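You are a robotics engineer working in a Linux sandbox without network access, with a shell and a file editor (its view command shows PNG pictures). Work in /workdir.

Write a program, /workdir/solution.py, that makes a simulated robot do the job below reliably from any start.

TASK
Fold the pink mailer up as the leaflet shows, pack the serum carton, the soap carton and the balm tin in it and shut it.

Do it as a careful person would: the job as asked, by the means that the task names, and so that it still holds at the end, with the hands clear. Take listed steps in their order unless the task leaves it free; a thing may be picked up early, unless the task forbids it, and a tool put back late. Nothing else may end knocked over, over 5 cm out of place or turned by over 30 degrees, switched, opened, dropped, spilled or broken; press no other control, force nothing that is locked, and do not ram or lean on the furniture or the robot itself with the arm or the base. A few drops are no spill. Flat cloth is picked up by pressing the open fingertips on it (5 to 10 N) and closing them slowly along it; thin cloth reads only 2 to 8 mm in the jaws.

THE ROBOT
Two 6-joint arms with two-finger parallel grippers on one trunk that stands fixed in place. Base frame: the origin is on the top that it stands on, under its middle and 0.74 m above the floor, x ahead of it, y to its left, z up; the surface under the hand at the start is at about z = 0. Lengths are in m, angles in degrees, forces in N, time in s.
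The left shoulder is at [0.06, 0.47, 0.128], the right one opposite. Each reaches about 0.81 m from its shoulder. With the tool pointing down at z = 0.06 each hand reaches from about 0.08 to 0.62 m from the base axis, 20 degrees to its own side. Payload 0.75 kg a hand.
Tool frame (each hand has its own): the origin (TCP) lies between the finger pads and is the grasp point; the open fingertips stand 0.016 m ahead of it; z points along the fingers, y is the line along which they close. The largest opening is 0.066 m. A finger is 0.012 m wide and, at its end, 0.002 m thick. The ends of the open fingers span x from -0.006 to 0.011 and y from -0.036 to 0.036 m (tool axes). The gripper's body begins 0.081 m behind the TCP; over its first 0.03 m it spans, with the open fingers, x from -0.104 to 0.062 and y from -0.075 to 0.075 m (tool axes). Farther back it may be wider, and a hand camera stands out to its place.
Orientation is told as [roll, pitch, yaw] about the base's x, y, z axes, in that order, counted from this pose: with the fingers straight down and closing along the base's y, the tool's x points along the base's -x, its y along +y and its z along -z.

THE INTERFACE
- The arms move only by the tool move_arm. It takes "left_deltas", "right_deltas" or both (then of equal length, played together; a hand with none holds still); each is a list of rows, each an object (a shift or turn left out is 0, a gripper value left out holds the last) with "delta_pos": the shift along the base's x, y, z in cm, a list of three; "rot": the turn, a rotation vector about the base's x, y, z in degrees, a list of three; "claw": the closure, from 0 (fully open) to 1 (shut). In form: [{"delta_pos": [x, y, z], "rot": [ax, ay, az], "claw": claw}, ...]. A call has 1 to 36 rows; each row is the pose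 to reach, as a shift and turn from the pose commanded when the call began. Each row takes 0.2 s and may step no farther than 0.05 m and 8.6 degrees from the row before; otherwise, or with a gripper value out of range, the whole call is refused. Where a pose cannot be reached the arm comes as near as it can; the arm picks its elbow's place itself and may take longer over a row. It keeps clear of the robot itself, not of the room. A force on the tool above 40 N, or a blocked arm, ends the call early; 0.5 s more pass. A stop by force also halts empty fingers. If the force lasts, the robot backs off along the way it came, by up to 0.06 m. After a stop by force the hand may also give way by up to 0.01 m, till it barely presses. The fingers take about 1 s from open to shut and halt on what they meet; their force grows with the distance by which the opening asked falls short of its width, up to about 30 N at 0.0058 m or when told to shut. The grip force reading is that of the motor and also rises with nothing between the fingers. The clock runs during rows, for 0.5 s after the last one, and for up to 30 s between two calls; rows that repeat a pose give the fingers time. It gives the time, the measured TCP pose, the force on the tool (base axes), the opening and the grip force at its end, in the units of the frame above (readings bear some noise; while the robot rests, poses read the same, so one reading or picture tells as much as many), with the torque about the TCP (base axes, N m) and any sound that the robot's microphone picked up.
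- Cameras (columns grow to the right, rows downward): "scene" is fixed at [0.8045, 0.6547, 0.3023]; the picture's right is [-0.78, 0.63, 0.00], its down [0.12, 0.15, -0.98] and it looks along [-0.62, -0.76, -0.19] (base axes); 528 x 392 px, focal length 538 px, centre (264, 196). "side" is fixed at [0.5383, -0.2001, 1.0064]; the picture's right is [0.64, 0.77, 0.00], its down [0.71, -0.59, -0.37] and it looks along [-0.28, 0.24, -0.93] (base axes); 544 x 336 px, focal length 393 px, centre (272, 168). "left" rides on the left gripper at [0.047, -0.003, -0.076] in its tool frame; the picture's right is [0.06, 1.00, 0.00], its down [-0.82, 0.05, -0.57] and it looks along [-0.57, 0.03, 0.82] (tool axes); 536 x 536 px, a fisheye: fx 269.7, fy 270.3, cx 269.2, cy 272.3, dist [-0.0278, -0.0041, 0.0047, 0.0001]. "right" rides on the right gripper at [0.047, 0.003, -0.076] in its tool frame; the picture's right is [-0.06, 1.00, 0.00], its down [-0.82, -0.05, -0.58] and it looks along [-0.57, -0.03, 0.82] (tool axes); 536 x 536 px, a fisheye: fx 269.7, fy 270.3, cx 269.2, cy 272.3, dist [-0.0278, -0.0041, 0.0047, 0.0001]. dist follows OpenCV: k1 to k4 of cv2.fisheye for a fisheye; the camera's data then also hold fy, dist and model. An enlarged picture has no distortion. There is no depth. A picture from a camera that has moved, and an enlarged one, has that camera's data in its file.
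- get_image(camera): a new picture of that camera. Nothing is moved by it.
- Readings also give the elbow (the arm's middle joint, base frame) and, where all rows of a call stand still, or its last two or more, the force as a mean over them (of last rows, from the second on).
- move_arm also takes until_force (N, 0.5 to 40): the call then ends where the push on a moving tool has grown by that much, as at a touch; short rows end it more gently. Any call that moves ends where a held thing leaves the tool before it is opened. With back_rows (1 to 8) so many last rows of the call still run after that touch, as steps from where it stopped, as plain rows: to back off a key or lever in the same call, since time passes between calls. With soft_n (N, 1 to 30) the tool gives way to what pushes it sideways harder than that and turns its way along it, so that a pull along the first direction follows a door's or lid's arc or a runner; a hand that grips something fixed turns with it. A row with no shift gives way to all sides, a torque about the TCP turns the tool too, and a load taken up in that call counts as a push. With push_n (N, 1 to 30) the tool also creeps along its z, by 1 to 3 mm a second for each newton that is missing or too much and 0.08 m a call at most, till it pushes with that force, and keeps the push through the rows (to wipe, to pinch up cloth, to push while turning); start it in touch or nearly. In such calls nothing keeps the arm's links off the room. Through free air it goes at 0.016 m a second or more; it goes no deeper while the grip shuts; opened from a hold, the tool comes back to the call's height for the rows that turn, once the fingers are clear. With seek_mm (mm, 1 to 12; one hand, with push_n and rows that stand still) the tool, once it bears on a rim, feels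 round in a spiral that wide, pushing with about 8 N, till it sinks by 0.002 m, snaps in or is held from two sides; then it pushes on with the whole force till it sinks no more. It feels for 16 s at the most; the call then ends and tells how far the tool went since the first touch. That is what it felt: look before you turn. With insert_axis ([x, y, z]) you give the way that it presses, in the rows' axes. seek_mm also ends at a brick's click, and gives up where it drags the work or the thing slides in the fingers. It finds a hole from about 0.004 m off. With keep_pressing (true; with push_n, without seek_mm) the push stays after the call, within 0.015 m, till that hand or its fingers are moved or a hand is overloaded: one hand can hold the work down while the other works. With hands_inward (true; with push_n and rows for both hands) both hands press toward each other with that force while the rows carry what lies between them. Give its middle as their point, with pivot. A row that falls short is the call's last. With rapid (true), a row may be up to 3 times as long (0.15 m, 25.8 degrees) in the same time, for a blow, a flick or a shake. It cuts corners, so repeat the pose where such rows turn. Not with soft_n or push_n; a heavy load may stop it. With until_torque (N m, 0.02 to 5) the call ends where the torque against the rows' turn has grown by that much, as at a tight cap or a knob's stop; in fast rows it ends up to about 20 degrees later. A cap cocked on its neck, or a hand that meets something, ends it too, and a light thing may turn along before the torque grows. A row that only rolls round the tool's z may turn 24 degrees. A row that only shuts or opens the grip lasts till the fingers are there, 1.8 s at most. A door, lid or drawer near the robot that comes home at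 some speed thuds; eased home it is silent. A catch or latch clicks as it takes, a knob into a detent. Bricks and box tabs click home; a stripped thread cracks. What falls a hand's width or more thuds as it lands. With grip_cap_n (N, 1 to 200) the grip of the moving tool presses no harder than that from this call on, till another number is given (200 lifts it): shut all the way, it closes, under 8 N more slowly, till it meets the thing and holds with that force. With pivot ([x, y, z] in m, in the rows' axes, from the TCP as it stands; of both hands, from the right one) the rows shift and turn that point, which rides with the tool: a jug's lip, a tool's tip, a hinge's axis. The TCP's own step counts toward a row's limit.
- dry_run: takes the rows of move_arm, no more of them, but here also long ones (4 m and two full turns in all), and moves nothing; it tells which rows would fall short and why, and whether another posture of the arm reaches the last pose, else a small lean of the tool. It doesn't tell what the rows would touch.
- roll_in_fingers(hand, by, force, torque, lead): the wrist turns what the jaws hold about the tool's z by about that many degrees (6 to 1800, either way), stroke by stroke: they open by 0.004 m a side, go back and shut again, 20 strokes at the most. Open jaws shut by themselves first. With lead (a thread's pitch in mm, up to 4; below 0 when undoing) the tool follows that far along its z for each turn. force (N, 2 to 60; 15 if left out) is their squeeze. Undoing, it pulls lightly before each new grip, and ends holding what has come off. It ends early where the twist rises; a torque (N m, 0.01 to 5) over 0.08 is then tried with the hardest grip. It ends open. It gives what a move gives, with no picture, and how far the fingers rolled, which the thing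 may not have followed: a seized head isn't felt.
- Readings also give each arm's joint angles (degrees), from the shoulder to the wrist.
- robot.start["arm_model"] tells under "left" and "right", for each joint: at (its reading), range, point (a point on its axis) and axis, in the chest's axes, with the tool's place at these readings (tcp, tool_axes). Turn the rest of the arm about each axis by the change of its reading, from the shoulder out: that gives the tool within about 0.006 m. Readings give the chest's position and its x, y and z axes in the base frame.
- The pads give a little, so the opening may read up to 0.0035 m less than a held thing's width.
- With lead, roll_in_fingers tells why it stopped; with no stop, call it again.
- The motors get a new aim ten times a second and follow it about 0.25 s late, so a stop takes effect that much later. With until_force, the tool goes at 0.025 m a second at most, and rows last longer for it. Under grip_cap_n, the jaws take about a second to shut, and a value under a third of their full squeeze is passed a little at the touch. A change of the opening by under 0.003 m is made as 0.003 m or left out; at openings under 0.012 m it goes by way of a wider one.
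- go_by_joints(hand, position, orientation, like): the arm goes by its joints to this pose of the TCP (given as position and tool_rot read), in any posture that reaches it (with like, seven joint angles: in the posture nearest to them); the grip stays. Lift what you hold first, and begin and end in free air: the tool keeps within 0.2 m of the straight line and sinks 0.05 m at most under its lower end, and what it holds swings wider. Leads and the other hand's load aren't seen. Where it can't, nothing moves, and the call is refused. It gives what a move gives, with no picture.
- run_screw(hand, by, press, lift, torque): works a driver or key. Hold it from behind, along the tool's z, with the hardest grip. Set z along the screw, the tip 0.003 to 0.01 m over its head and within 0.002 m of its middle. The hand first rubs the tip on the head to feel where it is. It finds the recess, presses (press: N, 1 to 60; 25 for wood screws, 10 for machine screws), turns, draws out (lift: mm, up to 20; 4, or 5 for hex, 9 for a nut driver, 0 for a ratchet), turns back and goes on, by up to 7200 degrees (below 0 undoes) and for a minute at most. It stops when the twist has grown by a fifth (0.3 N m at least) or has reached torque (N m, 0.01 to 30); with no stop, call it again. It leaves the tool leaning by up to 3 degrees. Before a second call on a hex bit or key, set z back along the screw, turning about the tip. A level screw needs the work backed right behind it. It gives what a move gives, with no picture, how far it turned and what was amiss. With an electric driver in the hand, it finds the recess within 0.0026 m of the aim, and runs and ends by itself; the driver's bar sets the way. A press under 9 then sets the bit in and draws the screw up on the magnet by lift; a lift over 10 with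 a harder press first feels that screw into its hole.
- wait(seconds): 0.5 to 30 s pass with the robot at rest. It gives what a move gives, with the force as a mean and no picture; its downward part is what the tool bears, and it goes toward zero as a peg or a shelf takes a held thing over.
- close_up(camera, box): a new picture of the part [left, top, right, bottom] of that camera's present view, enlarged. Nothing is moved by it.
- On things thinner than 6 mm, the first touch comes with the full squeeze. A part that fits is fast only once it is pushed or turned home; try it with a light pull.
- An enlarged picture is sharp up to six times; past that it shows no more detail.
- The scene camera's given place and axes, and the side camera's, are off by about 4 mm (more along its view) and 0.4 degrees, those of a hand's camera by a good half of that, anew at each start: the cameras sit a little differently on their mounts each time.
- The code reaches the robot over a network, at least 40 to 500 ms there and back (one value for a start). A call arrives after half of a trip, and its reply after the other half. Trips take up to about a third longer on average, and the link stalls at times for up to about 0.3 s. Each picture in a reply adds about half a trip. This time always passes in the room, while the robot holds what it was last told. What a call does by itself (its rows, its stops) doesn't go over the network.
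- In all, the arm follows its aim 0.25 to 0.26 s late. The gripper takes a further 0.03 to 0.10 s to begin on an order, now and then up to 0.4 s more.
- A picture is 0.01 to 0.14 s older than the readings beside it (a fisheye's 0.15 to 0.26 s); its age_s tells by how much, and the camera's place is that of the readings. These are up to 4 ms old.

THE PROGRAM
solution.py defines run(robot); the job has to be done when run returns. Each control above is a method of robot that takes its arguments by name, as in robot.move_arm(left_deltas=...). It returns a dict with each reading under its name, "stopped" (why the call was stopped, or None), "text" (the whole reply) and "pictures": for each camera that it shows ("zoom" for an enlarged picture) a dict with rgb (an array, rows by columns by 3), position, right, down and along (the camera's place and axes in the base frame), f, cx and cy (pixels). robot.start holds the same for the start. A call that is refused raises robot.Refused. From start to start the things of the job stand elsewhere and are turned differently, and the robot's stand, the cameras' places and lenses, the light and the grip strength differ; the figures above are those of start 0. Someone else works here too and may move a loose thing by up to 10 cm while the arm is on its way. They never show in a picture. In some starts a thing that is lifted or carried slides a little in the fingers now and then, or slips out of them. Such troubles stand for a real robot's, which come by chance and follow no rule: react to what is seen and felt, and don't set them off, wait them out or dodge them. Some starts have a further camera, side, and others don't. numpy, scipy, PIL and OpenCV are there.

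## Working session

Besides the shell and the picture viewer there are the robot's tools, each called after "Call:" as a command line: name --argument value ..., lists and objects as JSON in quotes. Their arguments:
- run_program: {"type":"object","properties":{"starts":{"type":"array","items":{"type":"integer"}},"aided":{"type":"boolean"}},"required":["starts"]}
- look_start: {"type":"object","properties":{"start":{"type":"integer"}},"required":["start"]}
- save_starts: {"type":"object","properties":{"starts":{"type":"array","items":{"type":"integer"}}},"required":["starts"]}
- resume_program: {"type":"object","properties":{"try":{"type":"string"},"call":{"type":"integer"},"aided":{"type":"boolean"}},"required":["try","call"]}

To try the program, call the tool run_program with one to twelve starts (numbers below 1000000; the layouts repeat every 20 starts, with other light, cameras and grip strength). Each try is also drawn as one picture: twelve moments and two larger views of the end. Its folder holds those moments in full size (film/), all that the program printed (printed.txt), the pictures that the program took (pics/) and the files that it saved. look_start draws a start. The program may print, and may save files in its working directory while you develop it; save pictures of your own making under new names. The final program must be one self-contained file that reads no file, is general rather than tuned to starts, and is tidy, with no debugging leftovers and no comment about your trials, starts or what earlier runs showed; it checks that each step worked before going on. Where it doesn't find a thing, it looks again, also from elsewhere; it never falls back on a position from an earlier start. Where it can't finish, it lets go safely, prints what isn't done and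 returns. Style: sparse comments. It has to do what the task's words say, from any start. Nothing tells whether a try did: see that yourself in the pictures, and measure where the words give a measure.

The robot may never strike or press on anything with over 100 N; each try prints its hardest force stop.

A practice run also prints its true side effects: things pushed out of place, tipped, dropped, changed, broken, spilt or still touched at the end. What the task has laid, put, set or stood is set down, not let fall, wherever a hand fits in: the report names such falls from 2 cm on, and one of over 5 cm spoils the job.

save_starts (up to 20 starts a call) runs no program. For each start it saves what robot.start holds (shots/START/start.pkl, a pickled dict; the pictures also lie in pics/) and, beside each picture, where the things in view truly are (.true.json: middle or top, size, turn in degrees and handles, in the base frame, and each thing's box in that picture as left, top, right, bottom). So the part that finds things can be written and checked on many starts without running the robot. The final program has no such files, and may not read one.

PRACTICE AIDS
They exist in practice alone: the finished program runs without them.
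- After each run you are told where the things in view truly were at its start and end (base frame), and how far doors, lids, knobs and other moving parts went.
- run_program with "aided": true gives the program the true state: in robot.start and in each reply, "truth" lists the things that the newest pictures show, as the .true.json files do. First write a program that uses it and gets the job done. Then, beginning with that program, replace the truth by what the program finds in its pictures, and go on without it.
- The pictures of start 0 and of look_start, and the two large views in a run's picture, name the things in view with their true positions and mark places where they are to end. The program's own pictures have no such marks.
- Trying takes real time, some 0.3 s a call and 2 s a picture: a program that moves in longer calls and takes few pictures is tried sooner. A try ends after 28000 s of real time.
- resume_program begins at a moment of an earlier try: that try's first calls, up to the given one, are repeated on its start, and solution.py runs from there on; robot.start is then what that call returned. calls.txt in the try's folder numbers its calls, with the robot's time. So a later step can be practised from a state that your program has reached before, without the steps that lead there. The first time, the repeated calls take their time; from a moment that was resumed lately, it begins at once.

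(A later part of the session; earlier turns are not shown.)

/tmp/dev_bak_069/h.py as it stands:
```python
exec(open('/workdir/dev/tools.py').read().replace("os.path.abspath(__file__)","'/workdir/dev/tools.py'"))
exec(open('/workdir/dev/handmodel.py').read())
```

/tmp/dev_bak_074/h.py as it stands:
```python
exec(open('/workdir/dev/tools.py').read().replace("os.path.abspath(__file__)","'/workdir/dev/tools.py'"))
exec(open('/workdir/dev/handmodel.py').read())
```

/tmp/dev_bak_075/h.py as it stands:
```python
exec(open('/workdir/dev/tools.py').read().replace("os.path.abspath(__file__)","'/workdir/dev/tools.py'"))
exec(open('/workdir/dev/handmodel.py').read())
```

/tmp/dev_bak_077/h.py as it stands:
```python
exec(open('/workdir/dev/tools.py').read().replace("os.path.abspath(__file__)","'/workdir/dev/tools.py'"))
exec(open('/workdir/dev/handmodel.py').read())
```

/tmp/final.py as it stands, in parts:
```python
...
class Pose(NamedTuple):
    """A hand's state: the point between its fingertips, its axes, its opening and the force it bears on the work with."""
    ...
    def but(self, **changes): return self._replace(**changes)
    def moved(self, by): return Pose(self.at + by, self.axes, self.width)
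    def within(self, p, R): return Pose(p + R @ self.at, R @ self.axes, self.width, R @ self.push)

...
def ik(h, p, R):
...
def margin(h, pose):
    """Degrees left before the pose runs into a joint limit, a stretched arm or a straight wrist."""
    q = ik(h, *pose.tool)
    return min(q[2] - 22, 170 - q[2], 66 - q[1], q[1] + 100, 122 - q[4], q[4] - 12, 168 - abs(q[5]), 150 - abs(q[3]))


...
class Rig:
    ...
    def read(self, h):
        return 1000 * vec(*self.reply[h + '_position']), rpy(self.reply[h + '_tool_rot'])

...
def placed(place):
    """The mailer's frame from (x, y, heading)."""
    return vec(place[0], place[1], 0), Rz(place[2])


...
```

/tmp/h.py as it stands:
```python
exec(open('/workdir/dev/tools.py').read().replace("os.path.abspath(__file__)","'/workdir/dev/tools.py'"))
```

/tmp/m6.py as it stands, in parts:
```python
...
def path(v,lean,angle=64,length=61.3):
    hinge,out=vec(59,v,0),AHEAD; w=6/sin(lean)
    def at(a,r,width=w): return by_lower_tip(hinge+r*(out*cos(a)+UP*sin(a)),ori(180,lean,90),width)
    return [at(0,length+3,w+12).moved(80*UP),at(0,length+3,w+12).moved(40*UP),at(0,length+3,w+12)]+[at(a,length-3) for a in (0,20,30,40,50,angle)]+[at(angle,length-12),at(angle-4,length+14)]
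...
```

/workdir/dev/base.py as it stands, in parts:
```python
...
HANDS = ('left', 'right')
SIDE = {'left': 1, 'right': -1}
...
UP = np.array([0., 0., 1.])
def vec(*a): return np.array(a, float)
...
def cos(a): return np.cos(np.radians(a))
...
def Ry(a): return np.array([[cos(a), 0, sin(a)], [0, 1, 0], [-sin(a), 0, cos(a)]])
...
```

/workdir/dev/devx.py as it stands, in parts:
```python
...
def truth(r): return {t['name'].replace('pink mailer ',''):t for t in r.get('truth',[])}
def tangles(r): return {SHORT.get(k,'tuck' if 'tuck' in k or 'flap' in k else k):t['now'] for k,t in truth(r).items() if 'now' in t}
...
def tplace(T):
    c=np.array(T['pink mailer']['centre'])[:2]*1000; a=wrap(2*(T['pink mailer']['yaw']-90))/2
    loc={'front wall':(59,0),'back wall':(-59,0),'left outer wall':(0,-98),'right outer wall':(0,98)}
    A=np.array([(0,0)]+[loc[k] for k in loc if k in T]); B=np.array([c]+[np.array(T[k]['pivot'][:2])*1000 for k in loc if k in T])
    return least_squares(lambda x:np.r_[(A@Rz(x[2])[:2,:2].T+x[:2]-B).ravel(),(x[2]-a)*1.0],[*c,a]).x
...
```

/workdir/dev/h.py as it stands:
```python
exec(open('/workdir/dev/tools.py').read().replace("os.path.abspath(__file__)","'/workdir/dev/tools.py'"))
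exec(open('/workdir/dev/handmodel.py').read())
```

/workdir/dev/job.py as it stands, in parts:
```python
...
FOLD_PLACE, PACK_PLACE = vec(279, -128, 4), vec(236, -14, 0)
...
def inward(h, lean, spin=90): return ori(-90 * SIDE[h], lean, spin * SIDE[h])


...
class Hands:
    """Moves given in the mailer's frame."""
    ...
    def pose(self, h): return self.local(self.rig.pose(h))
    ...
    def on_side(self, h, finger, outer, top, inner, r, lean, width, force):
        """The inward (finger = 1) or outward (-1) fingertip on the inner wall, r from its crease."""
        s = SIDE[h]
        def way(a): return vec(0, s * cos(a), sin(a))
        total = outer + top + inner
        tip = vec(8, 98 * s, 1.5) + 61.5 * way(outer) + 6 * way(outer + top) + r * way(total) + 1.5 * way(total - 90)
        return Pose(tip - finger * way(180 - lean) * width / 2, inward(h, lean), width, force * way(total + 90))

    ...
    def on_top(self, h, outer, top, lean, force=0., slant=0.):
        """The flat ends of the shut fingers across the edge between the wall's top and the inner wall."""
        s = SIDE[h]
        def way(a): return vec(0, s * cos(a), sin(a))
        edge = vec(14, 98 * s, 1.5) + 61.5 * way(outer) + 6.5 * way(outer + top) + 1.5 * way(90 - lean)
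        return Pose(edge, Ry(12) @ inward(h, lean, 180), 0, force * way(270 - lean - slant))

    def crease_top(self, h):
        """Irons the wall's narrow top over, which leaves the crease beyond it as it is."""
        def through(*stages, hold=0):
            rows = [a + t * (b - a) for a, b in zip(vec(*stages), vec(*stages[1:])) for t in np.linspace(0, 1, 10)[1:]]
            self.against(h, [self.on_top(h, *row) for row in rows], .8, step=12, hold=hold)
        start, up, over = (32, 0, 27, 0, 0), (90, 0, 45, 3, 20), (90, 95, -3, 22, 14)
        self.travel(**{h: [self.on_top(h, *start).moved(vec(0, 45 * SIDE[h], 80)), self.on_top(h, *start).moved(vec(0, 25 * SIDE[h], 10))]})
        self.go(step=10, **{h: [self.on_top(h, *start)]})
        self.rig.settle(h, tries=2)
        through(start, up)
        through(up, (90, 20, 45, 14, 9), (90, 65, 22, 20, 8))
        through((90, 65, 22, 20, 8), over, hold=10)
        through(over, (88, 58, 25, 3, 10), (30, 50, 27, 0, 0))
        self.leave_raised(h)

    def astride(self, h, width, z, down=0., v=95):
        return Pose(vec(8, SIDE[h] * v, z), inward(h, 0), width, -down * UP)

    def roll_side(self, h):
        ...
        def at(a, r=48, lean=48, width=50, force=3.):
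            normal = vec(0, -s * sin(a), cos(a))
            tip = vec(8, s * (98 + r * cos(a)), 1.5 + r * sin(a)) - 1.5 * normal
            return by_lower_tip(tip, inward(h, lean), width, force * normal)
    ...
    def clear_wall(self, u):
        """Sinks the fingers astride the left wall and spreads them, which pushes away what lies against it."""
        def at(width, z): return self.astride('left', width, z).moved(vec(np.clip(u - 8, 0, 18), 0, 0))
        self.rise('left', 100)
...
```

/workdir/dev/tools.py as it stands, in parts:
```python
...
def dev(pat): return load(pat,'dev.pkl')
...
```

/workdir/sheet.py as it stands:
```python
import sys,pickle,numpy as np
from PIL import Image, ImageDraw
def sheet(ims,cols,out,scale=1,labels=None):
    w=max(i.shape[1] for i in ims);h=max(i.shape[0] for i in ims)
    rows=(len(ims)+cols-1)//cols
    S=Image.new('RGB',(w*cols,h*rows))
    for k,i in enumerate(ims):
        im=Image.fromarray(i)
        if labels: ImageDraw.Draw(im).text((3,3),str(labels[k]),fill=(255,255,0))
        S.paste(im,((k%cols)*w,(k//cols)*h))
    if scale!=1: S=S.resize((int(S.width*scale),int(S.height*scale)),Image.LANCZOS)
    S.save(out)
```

```bash
cd /workdir && python3 dev/story.py 081_start138 081_start143 081_start140 | grep -E "=====|STOP|LETGO" | cut -c1-700; ./tr "'081_start121',256,292,('left',)" | cut -c1-220
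```

```text
===== 081_start138 gauge [ 0.6  1.4 -0. ]
lift_back_ear_left     141 158 f0.98 baea+ -1/0 | 180 f0.96 baea+ 26/26 148:STOP(see/rise,in row 3 (right hand): the force on t) LETGO
close_side_left        239 255 f0.75 back 92/91 | 275 f0.78 e[-1.   3.3 -0.1] ou+ 91/? to+ 85/80 in+ 95/? 262:STOP(close_side/roll_side,in row 7 (left hand): the held thing ) 264:CLICK2(leave_side)
===== 081_start143 gauge [ 0.3 -3.5 -0.3]
lift_front              75 102 f0.98 front -0/0 | 133 f0.93 front 25/24 92:STOP(lift_front/lift,in row 8 (left hand): the force on th) LETGO
===== 081_start140 gauge [-4.1  0.5  0. ]
close_side_left        209 228 f0.76 e[ 0.5 -3.3  0.1] back 93/91 | 248 f0.81 ou+ 59/54 to+ 50/15 in+ 34/82 | 260 f0.74 | 262 f0.78 floor 1/? back 44/? lid -13/? | 279 f0.77 back 93/90 | 310 f0.28 ou+ 19/54 to+ 11/14 in+ 7/81 | 314 f0.16 ou+ 32/54 to+ 6/14 in+ 4/81 | 318 f0.23 e[-3.8  0.1  3. ] ou+ 35/54 to+ 48/14 in+ 32/81 | 326 f0.28 ou+ 24/54 to+ 5/14 in+ 4/81 | 330 f0.18 ou+ 1/54 to+ 22/14 in+ 15/81 | 334 f0.35 ou+ 36/54 to+ 76/14 in+ 51/81 | 340 f0.30 ou+ 24/54 to+ 5/14 in+ 3/81 | 344 f0.18 ou+ 1/54 to+ 22/14 in+ 15/81 | 348 f0.36 ou+ 36/54 to+ 72/14 in+ 49/81 | 354 f0.28 ou+ 19/54 to+ 11/14 in+ 7/81 | 358 f0.17 ou+ 0/54 to+ 22/14 in+ 15/81 | 362 f0.24 e[-3.  0.  3.] ou+ 35/54 to+ 48/14
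256 crease_side/raise_side/_dropping:1738 |L [8 214 82] d[-0. -0.5 0.1] F[1 -1 -1] P[0 0 0] w39.9
257 crease_side/raise_side:1064 |L [8 215 22] d[0. 0.1 0.7] F[0 0 0] P[0 0 0] w39.9
258 crease_side/raise_side/along_side:933 |L [8 57 109] d[0.2 -0.5 0.4] F[-2 4 1] P[0 -2 -2] w65.7 in+=57 to+=9 ou+=79
259 crease_side/raise_side/along_side:933 |L [8 153 71] d[0.3 0.5 -0.9] F[2 -2 -1] P[0 0 0] w66.1 in+=31 to+=1 ou+=36
260 crease_side/raise_side/leave_raised:1070 |L [8 204 138] d[-0.3 2.1 -3.1] F[1 0 -1] P[0 0 0] w66.1
261 crease_side/crease_top/_dropping:1738 |L [15 183 48] d[1.3 2. -0.5] F[0 0 0] P[0 0 0] w0.0
262 crease_side/crease_top:1086 |L [17 158 40] d[3.1 1.9 1.6] F[-2 3 0] P[0 0 0] w0.0 in+=35 ou+=41
263 crease_side/crease_top/settle:285 |L [14 156 39] d[0.2 -0.7 -0.3] F[1 1 1] P[0 0 0] w0.0 ou+=42
264 crease_side/crease_top/through:933 |L [11 100 67] d[-2.8 1.4 -3.3] F[-1 6 3] P[0 -3 -1] w0.0 to+=5 in+=31 ou+=93 frea+=122
265 crease_side/crease_top/through:933 |L [12 88 65] d[-2.4 -4.5 -2.2] F[1 7 19] P[0 -10 -17] w0.0 to+=60 ou+=98 frea+=158 front=81
266 let_go/limit_grip:268 |L [12 88 65] d[-2.4 -4.3 -2.2] F[0 7 20] P[0 -10 -17] w0.0
267 let_go:1633 |L [4 88 67] d[-8.1 -0.9 2. ] F[-7 12 7] P[0 0 0] w14.8 frea+=160
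268 let_go:1634 |L [21 112 138] d[-4.2 -3.6 -2.1] F[0 0 -1] P[0 0 0] w16.0 to+=32 frea+=94 ou+=55
269 let_go/limit_grip:268
270 let_go:1633 M[-4. 1.5 -0. ]
271 let_go:1634 M[-4.2 0.9 -0.3]
272 see/_dropping:1738 M[-4.3 0.8 -0.3]
274    see [ 278.1 -129.5   -0.2] 
276    see [ 278.1 -129.5   -0.2] 
277 ide/hold_back_wall/raise_back_wall/_dropping:1738
278 close_side/hold_back_wall/raise_back_wall:1027
279 e_side/hold_back_wall/raise_back_wall/settle:285
280 e_side/hold_back_wall/raise_back_wall/settle:285
281 e_side/hold_back_wall/raise_back_wall/settle:285
282 close_side/hold_back_wall/raise_back_wall:1029 baea-=90
283 close_side/hold_back_wall/raise_back_wall:1030 back=92
284 close_side/hold_back_wall/raise_back_wall:1037 M[-1.9 -1.4 1.4]
285 close_side/hold_back_wall/raise_back_wall:1037 baea-=89
286 close_side/hold_back_wall/raise_back_wall:1037 M[-2.8 -2.4 1.6]
287 close_side/hold_back_wall/raise_back_wall:1037 M[-2.8 -2.4 1.6] front=83
288 close_side/hold_back_wall/raise_back_wall:1037 M[-2.8 -2.4 1.6]
289 close_side/hold_back_wall/see/_dropping:1738 |L [27 166 159] d[2.4 1. -0.8] F[2 -2 1] P[0 0 0] w66.1 M[-2.5 -2.4 1.5] back=90
291    see [ 274.7 -133.3    1.5] 
292 close_side/roll_side/_dropping:1738 |L [10 173 51] d[1.7 0.5 0. ] F[0 0 0] P[0 0 0] w49.4
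```

```bash
cd /workdir && ./tr "'081_start140',214,236,('right',),None,True" | cut -c1-220; ls runs/081_start140/film runs/081_start140/pics | head -100 | tr '\n' ' '; sed -n 1,102p dev/kin.py
```

```text
214 ide/hold_back_wall/raise_back_wall/_dropping:1738 |R [-67 -96 92] d[1.5 -1. 1.2] F[-1 1 2] P[0 0 0] w23.7
215 close_side/hold_back_wall/raise_back_wall:1027 |R [-68 -96 45] d[0.4 -1.3 -0.4] F[1 0 1] P[0 0 0] w23.7
216 e_side/hold_back_wall/raise_back_wall/settle:285 |R [-67 -93 48] d[1.3 1.5 2.3] F[1 -2 1] P[0 0 0] w23.7
217 e_side/hold_back_wall/raise_back_wall/settle:285 |R [-69 -94 45] d[-0.6 0.2 -0.7] F[0 0 0] P[0 0 0] w23.7
218 e_side/hold_back_wall/raise_back_wall/settle:285 |R [-69 -93 46] d[-0.8 1.3 0.2] F[0 0 -1] P[0 0 0] w23.7
219 close_side/hold_back_wall/raise_back_wall:1029 |R [-68 -93 47] d[-0.3 1.8 1.4] F[-1 1 0] P[0 0 0] w1.8 M[-0. 4.9 -0.4] baea-=89
220 close_side/hold_back_wall/raise_back_wall:1030 |R [-16 -92 9] d[-1.3 2.4 1.1] F[-1 0 20] P[0 0 -14] w1.8 M[-7. 4.6 2.5] baea-=88 back=92
221 close_side/hold_back_wall/raise_back_wall:1037 |R [-16 -92 9] d[-1.3 2.2 -1.5] F[3 5 11] P[0 0 -14] w1.8 M[-7. 4.6 2.5]
222 close_side/hold_back_wall/raise_back_wall:1037 |R [-17 -95 10] d[-2.4 -0.6 -3.8] F[2 3 6] P[0 0 -14] w1.8 M[-10.4 2.3 3.8]
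223 close_side/hold_back_wall/raise_back_wall:1037 |R [-17 -97 10] d[-2.8 -2.6 -5.6] F[-1 -2 1] P[0 0 -14] w1.8 M[-11.7 0.8 4.5]
224 close_side/hold_back_wall/raise_back_wall:1037 |R [-17 -97 10] d[-2.6 -2.5 -7.3] F[0 0 1] P[0 0 -14] w1.8 M[-11.7 0.8 4.5]
225 close_side/hold_back_wall/raise_back_wall:1037 |R [-17 -97 11] d[-2.9 -2.6 -8.4] F[0 0 0] P[0 0 -14] w1.8 M[-11.8 0.8 4.3]
226 close_side/hold_back_wall/raise_back_wall:1037 |R [-17 -97 12] d[-2.9 -2.3 -8.6] F[0 -1 0] P[0 0 -14] w1.8 M[-11.8 0.8 4.3] front=84
228    see [ 258.7 -128.6    9.7] 
229 close_side/roll_side/_dropping:1738 |R [-12 -95 13] d[-2.2 -2. -8. ] F[0 0 1] P[0 0 -14] w1.8 M[-0. 3.4 -0.1] frea-=-43
230 close_side/roll_side:1107 |R [-12 -95 13] d[-2. -2. -7.8] F[0 -1 0] P[0 0 -14] w1.8 M[-0. 3.7 -0.1] to+=59 ou+=70 in+=30
231 close_side/roll_side:1108 |R [-12 -96 13] d[-1.4 -3.1 -7.9] F[-1 -3 0] P[0 0 -14] w1.8 M[6.6 0. -3.4] to+=46 baea-=90 in+=25 ou+=90
232 close_side/roll_side:1109 |R [-7 -105 12] d[3.4 -12.2 -8.8] F[1 -9 -4] P[0 0 -14] w3.7 M[15.3 -15.1 -3.6] to+=60 in+=33 baea-=98 ou+=75 ou-=2 back=90
233 close_side/roll_side/along_side:933 |R [-7 -107 16] d[3. -14.5 -5.2] F[0 -7 6] P[0 -2 -14] w2.5 M[13.6 -12. -2.1] to+=57 in+=57 baea-=92 ou+=81 frea+=126 wi+=87
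234 close_side/roll_side:1111 |R [-7 -107 16] d[3. -14.5 -5.2] F[0 -8 6] P[0 -2 -14] w2.5 M[13.6 -12. -2.1] to+=49 in+=66 ou+=83
235 close_side/roll_side:1112 |R [-8 -105 16] d[2.7 -12.2 -4.5] F[0 -5 4] P[0 -2 -14] w2.1 M[12.6 -8. -2.1] to+=-15 in+=139 baea-=89 ou+=87 baea+=89 frea+=103 wi+=76
236 close_side/leave_side:1116 |R [-7 -104 16] d[3.1 -11.5 -4.8] F[1 -1 1] P[0 -2 -14] w1.8 M[12.3 -5.6 -1.9] to+=43 in+=128 ou+=90 frea+=90 wi+=47 STOP stopped in row 2 (left hand): the force on the tool passed i
runs/081_start140/film: 00_0s.png 01_27s.png 02_55s.png 03_92s.png 04_116s.png 05_147s.png 06_192s.png 07_240s.png 08_304s.png 09_398s.png 10_495s.png 11_605s.png  runs/081_start140/pics: 000_left.json 000_left.png 000_right.json 000_right.png 000_scene.json 000_scene.png 000_side.json 000_side.png 003_scene.json 003_scene.png 005_right.json 005_right.png 008_right.json 008_right.png 010_right.json 010_right.png 013_right.json 013_right.png 015_right.json 015_right.png 018_right.json 018_right.png 021_right.json 021_right.png 024_right.json 024_right.png 028_left.json 028_left.png 030_left.json 030_left.png 033_left.json 033_left.png 036_left.json 036_left.png 039_left.json 039_left.png 041_left.json 041_left.png 044_left.json 044_left.png 046_zoom.json 046_zoom.png 049_right.json 049_right.png 050_zoom.json 050_zoom.png 071_right.json 071_right.png 072_zoom.json 072_zoom.png 080_right.json 080_right.png 081_zoom.json 081_zoom.png 107_right.json 107_right.png 108_zoom.json 108_zoom.png 119_right.json 119_right.png 120_zoom.json 120_zoom.png 128_right.json 128_right.png 129_zoom.json 129_zoom.png 142_right.json 142_right.png 143_zoom.json 143_zoom.png 151_right.json 151_right.png 152_zoom.json 152_zoom.png 162_left.json 162_left.png 163_zoom.json 163_zoom.png 178_left.json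 178_left.png 179_zoom.json 179_zoom.png 187_left.json 187_left.png 188_zoom.json # ---------------------------------------------------------------- arms (lengths in mm)

ELBOW = vec(59.55, 0, 300)
FORE, HAND = 300., 199.8
TIP = vec(3.5, 0, 16)   # between the fingertips, in the tool's frame
OPEN = 66.


class Stuck(Exception):
    pass


class Pose(NamedTuple):
    """A hand's state: the point between its fingertips, its axes, its opening and the force it bears on the work with."""
    at: np.ndarray
    axes: np.ndarray
    width: float = OPEN
    push: np.ndarray = np.zeros(3)

    @property
    def tool(self): return self.at - self.axes @ TIP, self.axes
    def but(self, **changes): return self._replace(**changes)
    def moved(self, by): return Pose(self.at + by, self.axes, self.width)
    def within(self, p, R): return Pose(p + R @ self.at, R @ self.axes, self.width, R @ self.push)

    def toward(self, to, t):
        return Pose(self.at + t * (to.at - self.at), rv(t * vr(to.axes @ self.axes.T)) @ self.axes,
                    self.width + t * (to.width - self.width), self.push + t * (to.push - self.push))


def divided(paths, now, step, turn):
    """Cuts the hands' paths into equally many short steps."""
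    poses = {h: [] for h in paths}
    for i in range(max(map(len, paths.values()))):
        to = {h: path[min(i, len(path) - 1)] for h, path in paths.items()}
        n = max(max(np.linalg.norm(to[h].at - now[h].at) / step, np.linalg.norm(vr(to[h].axes @ now[h].axes.T)) / turn)
                for h in paths)
        n = max(1, int(np.ceil(n - 1e-6)))
        for h in paths:
            poses[h] += [now[h].toward(to[h], k / n) for k in range(1, n + 1)]
        now = to
    return poses


def shoulder(h): return vec(60, 470 * SIDE[h], 128)


def chain(h, q):
    m, p = -SIDE[h], shoulder(h)
    R = Rz(m * q[0])
    axes = [m * UP, R[:, 1], R[:, 1]]
    R = R @ Ry(q[1])
    elbow = p + R @ ELBOW
    R = R @ Ry(q[2])
    wrist = elbow + R[:, 2] * FORE
    axes.append(m * R[:, 2])
    R = R @ Rz(m * q[3])
    axes.append(R[:, 1])
    R = R @ Ry(q[4]) @ Rz(m * q[5])
    axes.append(m * R[:, 2])
    return wrist + R[:, 2] * HAND, R, np.array([p, p, elbow, elbow, wrist, wrist]), np.array(axes)


def fk(h, q): return chain(h, q)[:2]


def ik(h, p, R):
    m, upper, bend = -SIDE[h], np.linalg.norm(ELBOW), atan(ELBOW[0], ELBOW[2])
    w = p - R[:, 2] * HAND - shoulder(h)
    a, r = atan(w[1], w[0]), np.hypot(w[0], w[1])
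    e = np.degrees(np.arccos(np.clip((w @ w - upper ** 2 - FORE ** 2) / (2 * upper * FORE), -1, 1)))
    s = atan(r, w[2]) - atan(FORE * sin(e), upper + FORE * cos(e))
    W = (Rz(a) @ Ry(s + e)).T @ R
    return vec(m * a, s - bend, e + bend, m * atan(W[1, 2], W[0, 2]),
               atan(np.hypot(W[0, 2], W[1, 2]), W[2, 2]), m * atan(W[2, 1], -W[2, 0]))


def margin(h, pose):
    """Degrees left before the pose runs into a joint limit, a stretched arm or a straight wrist."""
    q = ik(h, *pose.tool)
    return min(q[2] - 22, 170 - q[2], 66 - q[1], q[1] + 100, 122 - q[4], q[4] - 12, 168 - abs(q[5]), 150 - abs(q[3]))


def reachable(h, pose):
    """The pose itself or, high enough up, the nearest one within the arm's stretch."""
    for pull in range(0, 41 if pose.at[2] > 75 else 1, 4):
        near = pose.but(at=pose.at + pull * unit((shoulder(h) - pose.at) * [1, 1, 0]))
        if margin(h, near) > -3:
            return near
    raise Stuck('the %s hand cannot reach %s' % (h, pose.at.round()))


def droop(h, q, push=np.zeros(3)):
    """Each joint's sag under the arm's weight and its push, and half the width of its friction band."""
    p, R, P, A = chain(h, q)
    masses = [((P[1] + P[2]) / 2, .8, 2), ((P[2] + P[4]) / 2, .75, 3), (P[4] + R @ [-20, 0, 100], .8, 6)]
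    load = vec(*[sum(np.cross(c - P[j], -.0098 * m * UP) @ A[j] for c, m, n in masses if j < n) for j in range(6)])
    pushed = (np.cross(p + R @ TIP - P, push / 1000) * A).sum(1)
    return (load * [.25, .155, .195, .55, .4, .5] - pushed * [.8, .3, .35, .9, .45, 3],
            vec(.26, .2, .55, .2, .12, .35) + abs(load) * [0, .07, 0, .2, .4, 0])
```

```bash
cd /workdir && cat > /tmp/b1.py <<'E'
exec(open('/workdir/dev/h.py').read())
for pat in sys.argv[1:]:
  for f in sorted(glob.glob('/workdir/runs/'+pat+'_*')):
    d=dev(os.path.basename(f)); L=d['log']
    idx=[i for i,e in enumerate(L) if any(s=='raise_back_wall' for s,_ in e['stack'])]
    if not idx: continue
    j=[i for i in idx if i+1 not in idx][0]; idx=[i for i in idx if i<=j]
    def st(i):
        e=L[i]; p,R=placed(e['place']); at=R.T@(e['pose']['right'][0]-p); aim=R.T@(e['aim']['right'][0]-p); return at,at-aim,R.T@vec(*e['reply']['right_wrist_force'])
    K={}; out=[]
    def upto(i):
        for e in L[:i+1]: K.update(truth(e['reply']))
        return K
    k=[i for i in idx if L[i]['args'].get('right_deltas',0)>12][-1]
    a=st(k); b=st(j); A=tangles({'truth':upto(j).values()})
    m=[i for i,e in enumerate(L) if i>j and any(s=='roll_side' for s,_ in e['stack'])][:7]
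    P=[tplace(upto(i))+d['gauge']-L[i]['place'] for i in m[:6]]
    B=tangles({'truth':upto(m[1]).values()})
    print(os.path.basename(f)[:12],'n',j-k,'z %.1f>%.1f dz %.1f Fz %.0f>%.0f'%(a[0][2],b[0][2],b[1][2],a[2][2],b[2][2]),'back %.1f lid %.1f'%(B.get('back',0),B.get('lid',0)),'M0',P[0],'shift',P[3]-P[0],P[5]-P[0],'wing %.0f'%tangles({'truth':upto(m[5]).values()}).get(('wing',1),0))
E
python3 /tmp/b1.py 078 081
```

```text
078_start120 n 6 z 9.9>11.4 dz -10.9 Fz 22>0 back 91.3 lid 0.0 M0 [ 0.5  0.9 -0.1] shift [ 1.6 -1.6 -0.9] [ 1.8 -0.8 -0.3] wing -2
078_start122 n 4 z 5.9>8.6 dz -9.4 Fz 13>-2 back 90.5 lid -0.0 M0 [ 0.6 -0.8  0.3] shift [ 1.2 -1.2 -0.9] [ 1.6  0.  -0.4] wing -2
078_start123 n 6 z 6.6>9.9 dz -11.1 Fz 20>-0 back 90.1 lid -0.0 M0 [-0.3  1.2  0.1] shift [ 2.4 -1.8 -1.4] [ 3.  -1.6 -0.9] wing -2
078_start135 n 5 z 6.0>9.3 dz -9.4 Fz 18>-1 back 90.7 lid 0.0 M0 [-2.   0.9  0.3] shift [ 2.2 -1.6 -1.2] [ 3.  -1.2 -1.4] wing -2
078_start136 n 5 z 5.4>8.7 dz -10.0 Fz 14>-1 back 90.4 lid 0.0 M0 [-0.9  0.1 -0.2] shift [ 1.4 -1.2 -0.3] [ 2.  -0.8  0. ] wing -0
078_start137 n 5 z 6.1>9.4 dz -9.2 Fz 14>-1 back 90.6 lid -0.0 M0 [ 0.4 -1.8  0.5] shift [ 0.6 -0.6  0. ] [ 0.8 -0.   0.5] wing 0
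078_start138 n 6 z 8.3>11.7 dz -9.6 Fz 22>-0 back 90.4 lid 0.0 M0 [0.5 2.2 0. ] shift [ 11.  -12.2  -1.8] [ 8.6 -9.6 -0.6] wing 120
081_start121 n 5 z 5.2>8.1 dz -9.0 Fz 11>-1 back 89.9 lid 0.0 M0 [-1.9  1.5  0.2] shift [ 2.8 -2.8 -2.1] [ 3.8 -3.2 -2.8] wing -2
081_start138 n 5 z 7.6>10.8 dz -9.2 Fz 15>-1 back 90.2 lid -0.0 M0 [ 0.5  2.9 -0.1] shift [ 2.8 -2.  -1.6] [ 2.6 -0.8 -0.7] wing -4
081_start140 n 6 z 9.3>12.1 dz -8.6 Fz 20>0 back 91.2 lid 0.1 M0 [-0.2  3.4 -0.1] shift [ 12.2 -14.   -0.8] [ 11.2 -12.2   0.4] wing 87
081_start141 n 5 z 5.3>8.9 dz -10.0 Fz 13>-1 back 90.1 lid 0.0 M0 [-2.6  0.7  0.3] shift [ 2.8 -2.4 -1.6] [ 4.  -2.4 -1.8] wing -2
081_start143 n 6 z 6.7>9.3 dz -12.0 Fz 19>-1 back 91.1 lid -0.0 M0 [-0.4  0.7 -0. ] shift [ 1.6 -1.2 -0.7] [ 2.2 -1.6 -0.9] wing -2
081_start144 n 6 z 9.3>11.4 dz -9.4 Fz 19>-0 back 91.6 lid 0.0 M0 [0.9 0.3 0.1] shift [ 1.8 -1.4 -0.9] [ 2.4 -1.  -0.4] wing -2
081_start146 n 6 z 8.6>11.3 dz -8.3 Fz 18>-1 back 91.0 lid 0.1 M0 [1.1 1.4 0.1] shift [ 2.  -1.8 -1.2] [ 2.2 -1.  -0.9] wing -3
081_start149 n 6 z 8.1>11.3 dz -9.2 Fz 17>-1 back 90.6 lid -0.0 M0 [0.1 2.6 0.1] shift [ 3.  -2.  -1.8] [ 2.8 -1.2 -1.4] wing -2
081_start152 n 5 z 6.8>9.7 dz -10.2 Fz 16>-2 back 90.6 lid 0.0 M0 [-0.1 -0.2  0.3] shift [ 1.6 -1.2 -0.7] [ 2.8 -1.8 -0.4] wing -1
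081_start155 n 4 z 5.4>8.6 dz -7.7 Fz 8>-1 back 89.7 lid -0.0 M0 [-1.4  1.   0. ] shift [ 1.8 -1.4 -0.9] [ 3.  -1.2 -0.9] wing -1
081_start157 n 5 z 7.3>10.4 dz -8.9 Fz 16>1 back 90.6 lid -0.0 M0 [-1.2 -0.1  0.3] shift [ 1.2 -1.  -0.5] [ 1.6 -0.8 -0.6] wing 0
081_start158 n 5 z 8.1>10.8 dz -8.0 Fz 18>-0 back 90.8 lid -0.0 M0 [ 0.6  2.1 -0.1] shift [ 2.  -1.8 -1.4] [ 2.6 -1.  -1.3] wing -2
```

```bash
cd /workdir && python3 - <<'E'
import sys; sys.path.insert(0,'.')
from sheet import sheet
from PIL import Image; import numpy as np,glob
fs=sorted(glob.glob('runs/081_start140/pics/*.png')); fs=[f for f in fs if 225<=int(f.split('/')[-1][:3])<=260][:4]; print(fs)
sheet([np.array(Image.open(f))[...,:3] for f in fs],2,'/workdir/v/a.png',1,[f.split('/')[-1] for f in fs])
E
```

```text
['runs/081_start140/pics/225_left.png', 'runs/081_start140/pics/226_zoom.png', 'runs/081_start140/pics/244_left.png', 'runs/081_start140/pics/245_zoom.png']
```

View /workdir/v/a.png

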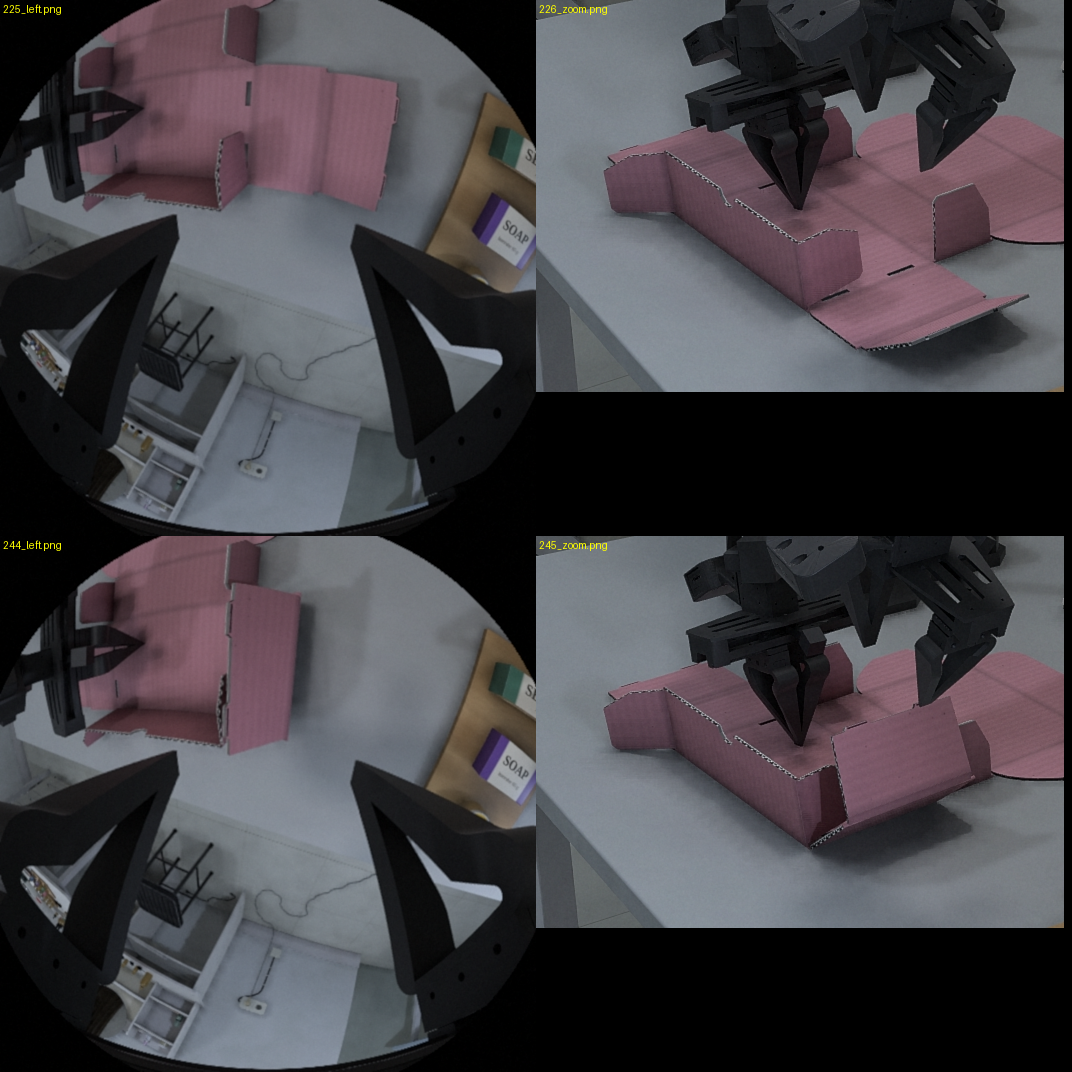

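```bash
cd /workdir && cat > /tmp/m1.py <<'E'
exec(open('/workdir/dev/h.py').read())
H=Hands(None,FOLD_PLACE)
import itertools
def worst(pose,h,slack):
    ms=[]
    for d in itertools.product(*[(-a,0,a) for a in slack]):
        ms.append(margin(h,pose.within(*placed(FOLD_PLACE+d))))
    return '%5.1f/%5.1f'%(margin(h,pose.within(*placed(FOLD_PLACE))),min(ms))
for h in HANDS:
  s=SIDE[h]
  for du in (0,6,10):
    out=[]
    for P in [H.on_side(h,1,90,72,20,40,35,58,3),H.on_side(h,1,90,92,25,40,14,48,4),H.on_side(h,1,90,95,40,40,0,38,4),H.astride(h,38,15,0,80),H.astride(h,0,13),H.astride(h,24,85)]:
        out.append(worst(P.moved(vec(du,0,0)),h,(8,8,4))+'/'+worst(P.moved(vec(du,0,0)),h,(18,18,7))[6:])
    print(h,du,' | '.join(out))
  for tilt in (12,6,0):
    out=[]
    for a in [(90,65,22),(90,80,10),(90,95,5),(90,95,0),(90,95,-3)]:
        P=H.on_top(h,*a); P=P.but(axes=Ry(tilt-12)@P.axes); out.append(worst(P,h,(8,8,4))+'/'+worst(P,h,(18,18,7))[6:])
    print(h,'top tilt',tilt,' | '.join(out))
print(ik('left',*H.on_top('left',90,95,-3).within(*placed(FOLD_PLACE)).tool), ik('left',*H.astride('left',24,85).within(*placed(FOLD_PLACE)).tool))
E
python3 /tmp/m1.py
cat > /tmp/m2.py <<'E'
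exec(open('/workdir/dev/h.py').read())
for pat in sys.argv[1:]:
  for f in sorted(glob.glob('/workdir/runs/'+pat+'_*')):
    d=dev(os.path.basename(f)); L=d['log']; out=[]
    for fn in ('crease_top','roll_side'):
        m=[e for e in L if any(s==fn for s,_ in e['stack'])]
        if m: out.append('%s %s'%(fn,m[0]['place']-FOLD_PLACE))
    print(os.path.basename(f),*out)
E
python3 /tmp/m2.py 078 081
```

```text
left 0  19.9/ 15.9/ 12.7 |  29.1/ 25.7/ 21.4 |  17.5/ 12.7/ -2.8 |  16.2/ 11.7/  2.1 |  20.0/ 16.2/ 10.6 |  22.4/ 15.7/ -5.6
left 6  20.4/ 16.3/ 13.1 |  28.6/ 25.1/ 20.6 |  16.8/ 11.6/-10.8 |  15.6/ 10.7/ -4.3 |  19.5/ 15.4/  9.4 |  21.7/ 13.6/-10.8
left 10  20.8/ 16.6/ 13.3 |  28.3/ 24.7/ 20.0 |  16.4/ 10.8/-10.8 |  15.1/  9.9/-10.8 |  19.1/ 14.8/  8.5 |  21.2/ 12.0/-10.8
left top tilt 12  23.5/ 17.3/ 11.5 |  16.0/ 10.4/  5.5 |  13.9/  8.5/-10.8 |  12.1/ -1.1/-10.8 |   9.2/-10.8/-10.8
left top tilt 6  20.9/ 13.8/  7.3 |  13.8/  7.7/  2.4 |  12.0/  6.2/  1.2 |  10.5/  4.9/-10.8 |   9.9/ -2.1/-10.8
left top tilt 0  17.3/  9.3/  2.2 |  10.8/  4.4/ -1.1 |   9.3/  3.3/ -1.8 |   8.3/  2.5/ -2.3 |   7.9/  2.3/-10.8
right 0  30.2/ 25.5/ 21.0 |  34.8/ 32.9/ 31.4 |  44.6/ 43.6/ 42.6 |  40.9/ 39.8/ 38.7 |  39.8/ 38.7/ 37.6 |  53.4/ 52.7/ 50.2
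right 6  30.6/ 26.0/ 21.6 |  35.2/ 33.3/ 31.7 |  44.8/ 43.8/ 42.8 |  41.2/ 40.1/ 38.9 |  40.1/ 38.9/ 37.8 |  53.6/ 52.9/ 51.0
right 10  30.9/ 26.3/ 22.0 |  35.4/ 33.5/ 32.0 |  45.0/ 44.0/ 43.0 |  41.4/ 40.2/ 39.1 |  40.3/ 39.1/ 38.0 |  53.8/ 53.0/ 51.5
right top tilt 12  49.0/ 45.7/ 41.6 |  51.5/ 46.0/ 40.8 |  47.2/ 41.8/ 36.7 |  43.4/ 38.1/ 33.1 |  41.4/ 36.1/ 31.3
right top tilt 6  42.7/ 39.6/ 36.8 |  48.4/ 43.0/ 37.0 |  44.5/ 38.3/ 32.5 |  40.2/ 34.2/ 28.8 |  37.9/ 32.1/ 26.8
right top tilt 0  36.2/ 33.3/ 30.8 |  42.3/ 39.0/ 32.1 |  40.8/ 33.8/ 27.3 |  36.0/ 29.4/ 23.5 |  33.5/ 27.2/ 21.5
[ 62.   54.6  31.2   9.9 101.7 157. ] [66.  43.6 47.  -0.  89.4 70. ]
078_start120 crease_top [-8.9 -2.   1.6] roll_side [-16.   -2.9   3.4]
078_start121 crease_top [ 2.9  0.1 -1.4]
078_start122 crease_top [-3.7  2.7 -1.9] roll_side [-6.5 -1.9 -1.7]
078_start123 crease_top [-3.7 -4.4  1.1] roll_side [-4.9 -8.2  1.1]
078_start135 crease_top [-0.6  2.3 -1.8] roll_side [-0.6 -4.7 -2.1]
078_start136 crease_top [-3.4 -3.2  1.4] roll_side [-5.9 -4.6  3.1]
078_start137 crease_top [-2.3  1.7 -1.6] roll_side [-5.  -0.8 -1.3]
078_start138 crease_top [-3.2 -4.   0.9] roll_side [-8.1 -8.1  2.9]
081_start121 crease_top [ 3.3 -2.3 -3.9] roll_side [-2.2 -6.5 -2.7]
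081_start138 crease_top [-5.3 -5.6  0.7] roll_side [-11.1  -9.4   3.1]
081_start140 crease_top [-7.5 -3.5  1.4] roll_side [-19.8  -3.9   5.8]
081_start141 crease_top [ 0.9 -2.  -1.6] roll_side [ 1.  -5.7 -1.6]
081_start143 crease_top [-6.6 -2.1 -0.7] roll_side [-10.5  -6.4   0.9]
081_start144 crease_top [-3. -3. -0.] roll_side [-12.5  -2.5   3.6]
081_start146 crease_top [ 1.8  0.7 -2.8] roll_side [-4.7  0.6 -1.4]
081_start149 crease_top [-6.7 -4.4  1.5] roll_side [-12.7  -7.2   2.9]
081_start152 crease_top [-3.7 -5.6  2.1] roll_side [-6.1 -7.1  1.8]
081_start155 crease_top [-0.9  1.2 -2.3] roll_side [-3.2 -4.6 -1.9]
081_start157 crease_top [-1.7  3.  -1.7] roll_side [-3.6 -0.7 -0.8]
081_start158 crease_top [-2.9 -4.5  0.2] roll_side [-6.5 -8.1  0.8]
```

```bash
cd /workdir && python3 - <<'E'
s=open('dev/job.py').read()
s=s.replace("BOX = {","ALONG_WALL = 17.   # where the fingers work on a side wall; the hand's camera then clears the raised lid's wing\nBOX = {",1)
s=s.replace("tip = vec(8, 98 * s, 1.5) + 61.5","tip = vec(ALONG_WALL, 98 * s, 1.5) + 61.5")
s=s.replace("return Pose(vec(8, SIDE[h] * v, z), inward(h, 0), width, -down * UP)","return Pose(vec(ALONG_WALL, SIDE[h] * v, z), inward(h, 0), width, -down * UP)")
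s=s.replace("tip = vec(8, s * (98 + r * cos(a))","tip = vec(ALONG_WALL, s * (98 + r * cos(a))")
s=s.replace("moved(vec(np.clip(u - 8, 0, 18), 0, 0))","moved(vec(np.clip(u - ALONG_WALL, -6, 9), 0, 0))")
s=s.replace("return Pose(edge, Ry(12) @ inward(h, lean, 180)","return Pose(edge, Ry(8) @ inward(h, lean, 180)")
s=s.replace("(90, 95, -3, 22, 14)","(90, 95, 1, 22, 10)")
open('dev/job.py','w').write(s)
E
grep -n "vec(8," dev/job.py dev/plan.py; ./mk "" ; for p in 279,-128,4 286,-134,-1 262,-132,10; do PLACE=$p python3 dev/sim.py 2>&1 | grep -E "clear|dry|Error|Stuck|wi[+-]|lid |front row"; done
cat > /tmp/p1.py <<'E'
exec(open('/workdir/dev/h.py').read())
for pat in sys.argv[1:]:
  for f in sorted(glob.glob('/workdir/runs/'+pat+'_*')):
    d=dev(os.path.basename(f)); L=d['log']; out=[]; cur=None
    for i,e in enumerate(L):
        if 'left_wrist_force' not in e['reply']: continue
        for h in HANDS:
            if e['aim'][h][3][2]<-23:
                F=np.linalg.norm(e['reply'][h+'_wrist_force'])
                if e['stack'][-1][0]=='pin' and h+'_deltas' in e['args']: cur=[h[0],F,F]; out.append(cur)
                elif cur: cur[2]=max(cur[2],F)
    print(os.path.basename(f),' '.join('%s%.0f/%.0f'%tuple(c) for c in out))
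E
python3 /tmp/p1.py 078 081
```

```text
dev/job.py:302:        self.against(h, [self.on_wing(h, 180).moved(vec(8, 0, 0)).but(width=0)], hold=5)
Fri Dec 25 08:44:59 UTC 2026
! 26 fold_front/fold right 0 from front row 3 at [-16.   2. -24.]
! 28 fold_front/fold right 1 from front row 0 at [-17.  75. -96.]
! 70 fold_back_ear/fold hands clear by 13 at row 20
! 71 fold_back_ear/fold hands clear by 15 at row 0
! 84 fold_front_ear/crease_front_ear left 1 from front row 2 at [ 14.  -3. -28.]
! 156 fold_front_ear/crease_front_ear right 1 from front row 2 at [  3.  -2. -16.]
! 156 fold_front_ear/crease_front_ear hands clear by 14 at row 2
! 270 fold_wing/pinch_wing right 1 from wi- row 27 at [ 15.   0. -88.]
! 271 fold_wing/pinch_wing right 0 from lid row 0 at [ -5.   2. -16.]
! 272 fold_wing/leave_wing right 1 from wi- row 2 at [ -0.  -0. -88.]
! 282 fold_wing/pinch_wing left 1 from wi+ row 27 at [ 24.   0. -80.]
! 283 fold_wing/pinch_wing left 1 from lid row 0 at [ 5. -2. -0.]
! 284 fold_wing/leave_wing left 2 from wi+ row 2 at [ -0.   0. -88.]
dry ok 297 calls 667 s
! 38 fold_front/fold right 0 from front row 3 at [-16.   2. -24.]
! 40 fold_front/fold right 1 from front row 0 at [-16.  75. -96.]
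! 82 fold_back_ear/fold hands clear by 13 at row 20
! 83 fold_back_ear/fold hands clear by 15 at row 0
! 96 fold_front_ear/crease_front_ear left 1 from front row 2 at [ 14.  -3. -28.]
! 168 fold_front_ear/crease_front_ear right 1 from front row 2 at [  3.  -2. -16.]
! 168 fold_front_ear/crease_front_ear hands clear by 14 at row 2
! 282 fold_wing/pinch_wing right 1 from wi- row 27 at [ 32.   0. -80.]
! 283 fold_wing/pinch_wing right 0 from lid row 1 at [ -5.   2. -16.]
! 284 fold_wing/leave_wing right 1 from wi- row 2 at [  0.  -0. -88.]
! 294 fold_wing/pinch_wing left 1 from wi+ row 27 at [ 24.   0. -80.]
! 295 fold_wing/pinch_wing left 1 from lid row 0 at [ 5. -2.  0.]
! 296 fold_wing/leave_wing left 2 from wi+ row 2 at [  0.  -0. -88.]
dry ok 309 calls 683 s
! 38 fold_front/fold right 0 from front row 3 at [-16.   2. -24.]
! 40 fold_front/fold right 1 from front row 0 at [-17.  75. -96.]
! 82 fold_back_ear/fold hands clear by 13 at row 20
! 83 fold_back_ear/fold hands clear by 15 at row 0
! 96 fold_front_ear/crease_front_ear left 1 from front row 3 at [ 14.  -3. -28.]
! 168 fold_front_ear/crease_front_ear right 1 from front row 3 at [  3.  -2. -16.]
! 168 fold_front_ear/crease_front_ear hands clear by 14 at row 2
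! 282 fold_wing/pinch_wing right 1 from wi- row 27 at [ 32.   0. -80.]
! 283 fold_wing/pinch_wing right 0 from lid row 0 at [ -5.   2. -16.]
! 284 fold_wing/leave_wing right 1 from wi- row 2 at [ -0.   0. -88.]
! 294 fold_wing/pinch_wing left 1 from wi+ row 27 at [ 24.   0. -80.]
! 295 fold_wing/pinch_wing left 1 from lid row 0 at [ 5. -2. -0.]
! 296 fold_wing/leave_wing left 2 from wi+ row 2 at [  0.   0. -88.]
dry ok 309 calls 684 s
078_start120 l28/32 l28/31 r26/37 r24/35
078_start121 l30/35 l31/31 l25/31 r32/32 r24/36
078_start122 l29/33 l27/32 r31/33 r25/34
078_start123 l31/32 l26/32 r21/33 r25/37
078_start135 l27/31 l25/33 r26/32 r28/36
078_start136 l26/32 l32/32 r30/36 r28/34
078_start137 l29/34 l35/35 r24/33 r29/35
078_start138 l30/34 l32/33 r25/36 r28/35
081_start121 l30/35 l30/30 r30/30 r28/32
081_start138 l29/33 l28/35 r30/30 r25/34 r25/32
081_start140 l30/36 l33/33 r24/31 r26/36
081_start141 l29/34 l33/33 r25/28 r32/32 r26/34
081_start143 l29/34 l31/33 l36/36 r30/36 r30/34
081_start144 l28/34 l31/31 r31/35 r26/36
081_start146 l27/33 l26/33 r30/32 r25/33
081_start149 l28/33 l27/33 r30/34 r26/33
081_start152 l26/33 l27/33 r28/34 r25/36
081_start155 l30/32 l26/32 r31/36 r27/32
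081_start157 l27/34 l31/32 r25/31 r32/33
081_start158 l29/32 l30/32 r29/34 r36/36
```

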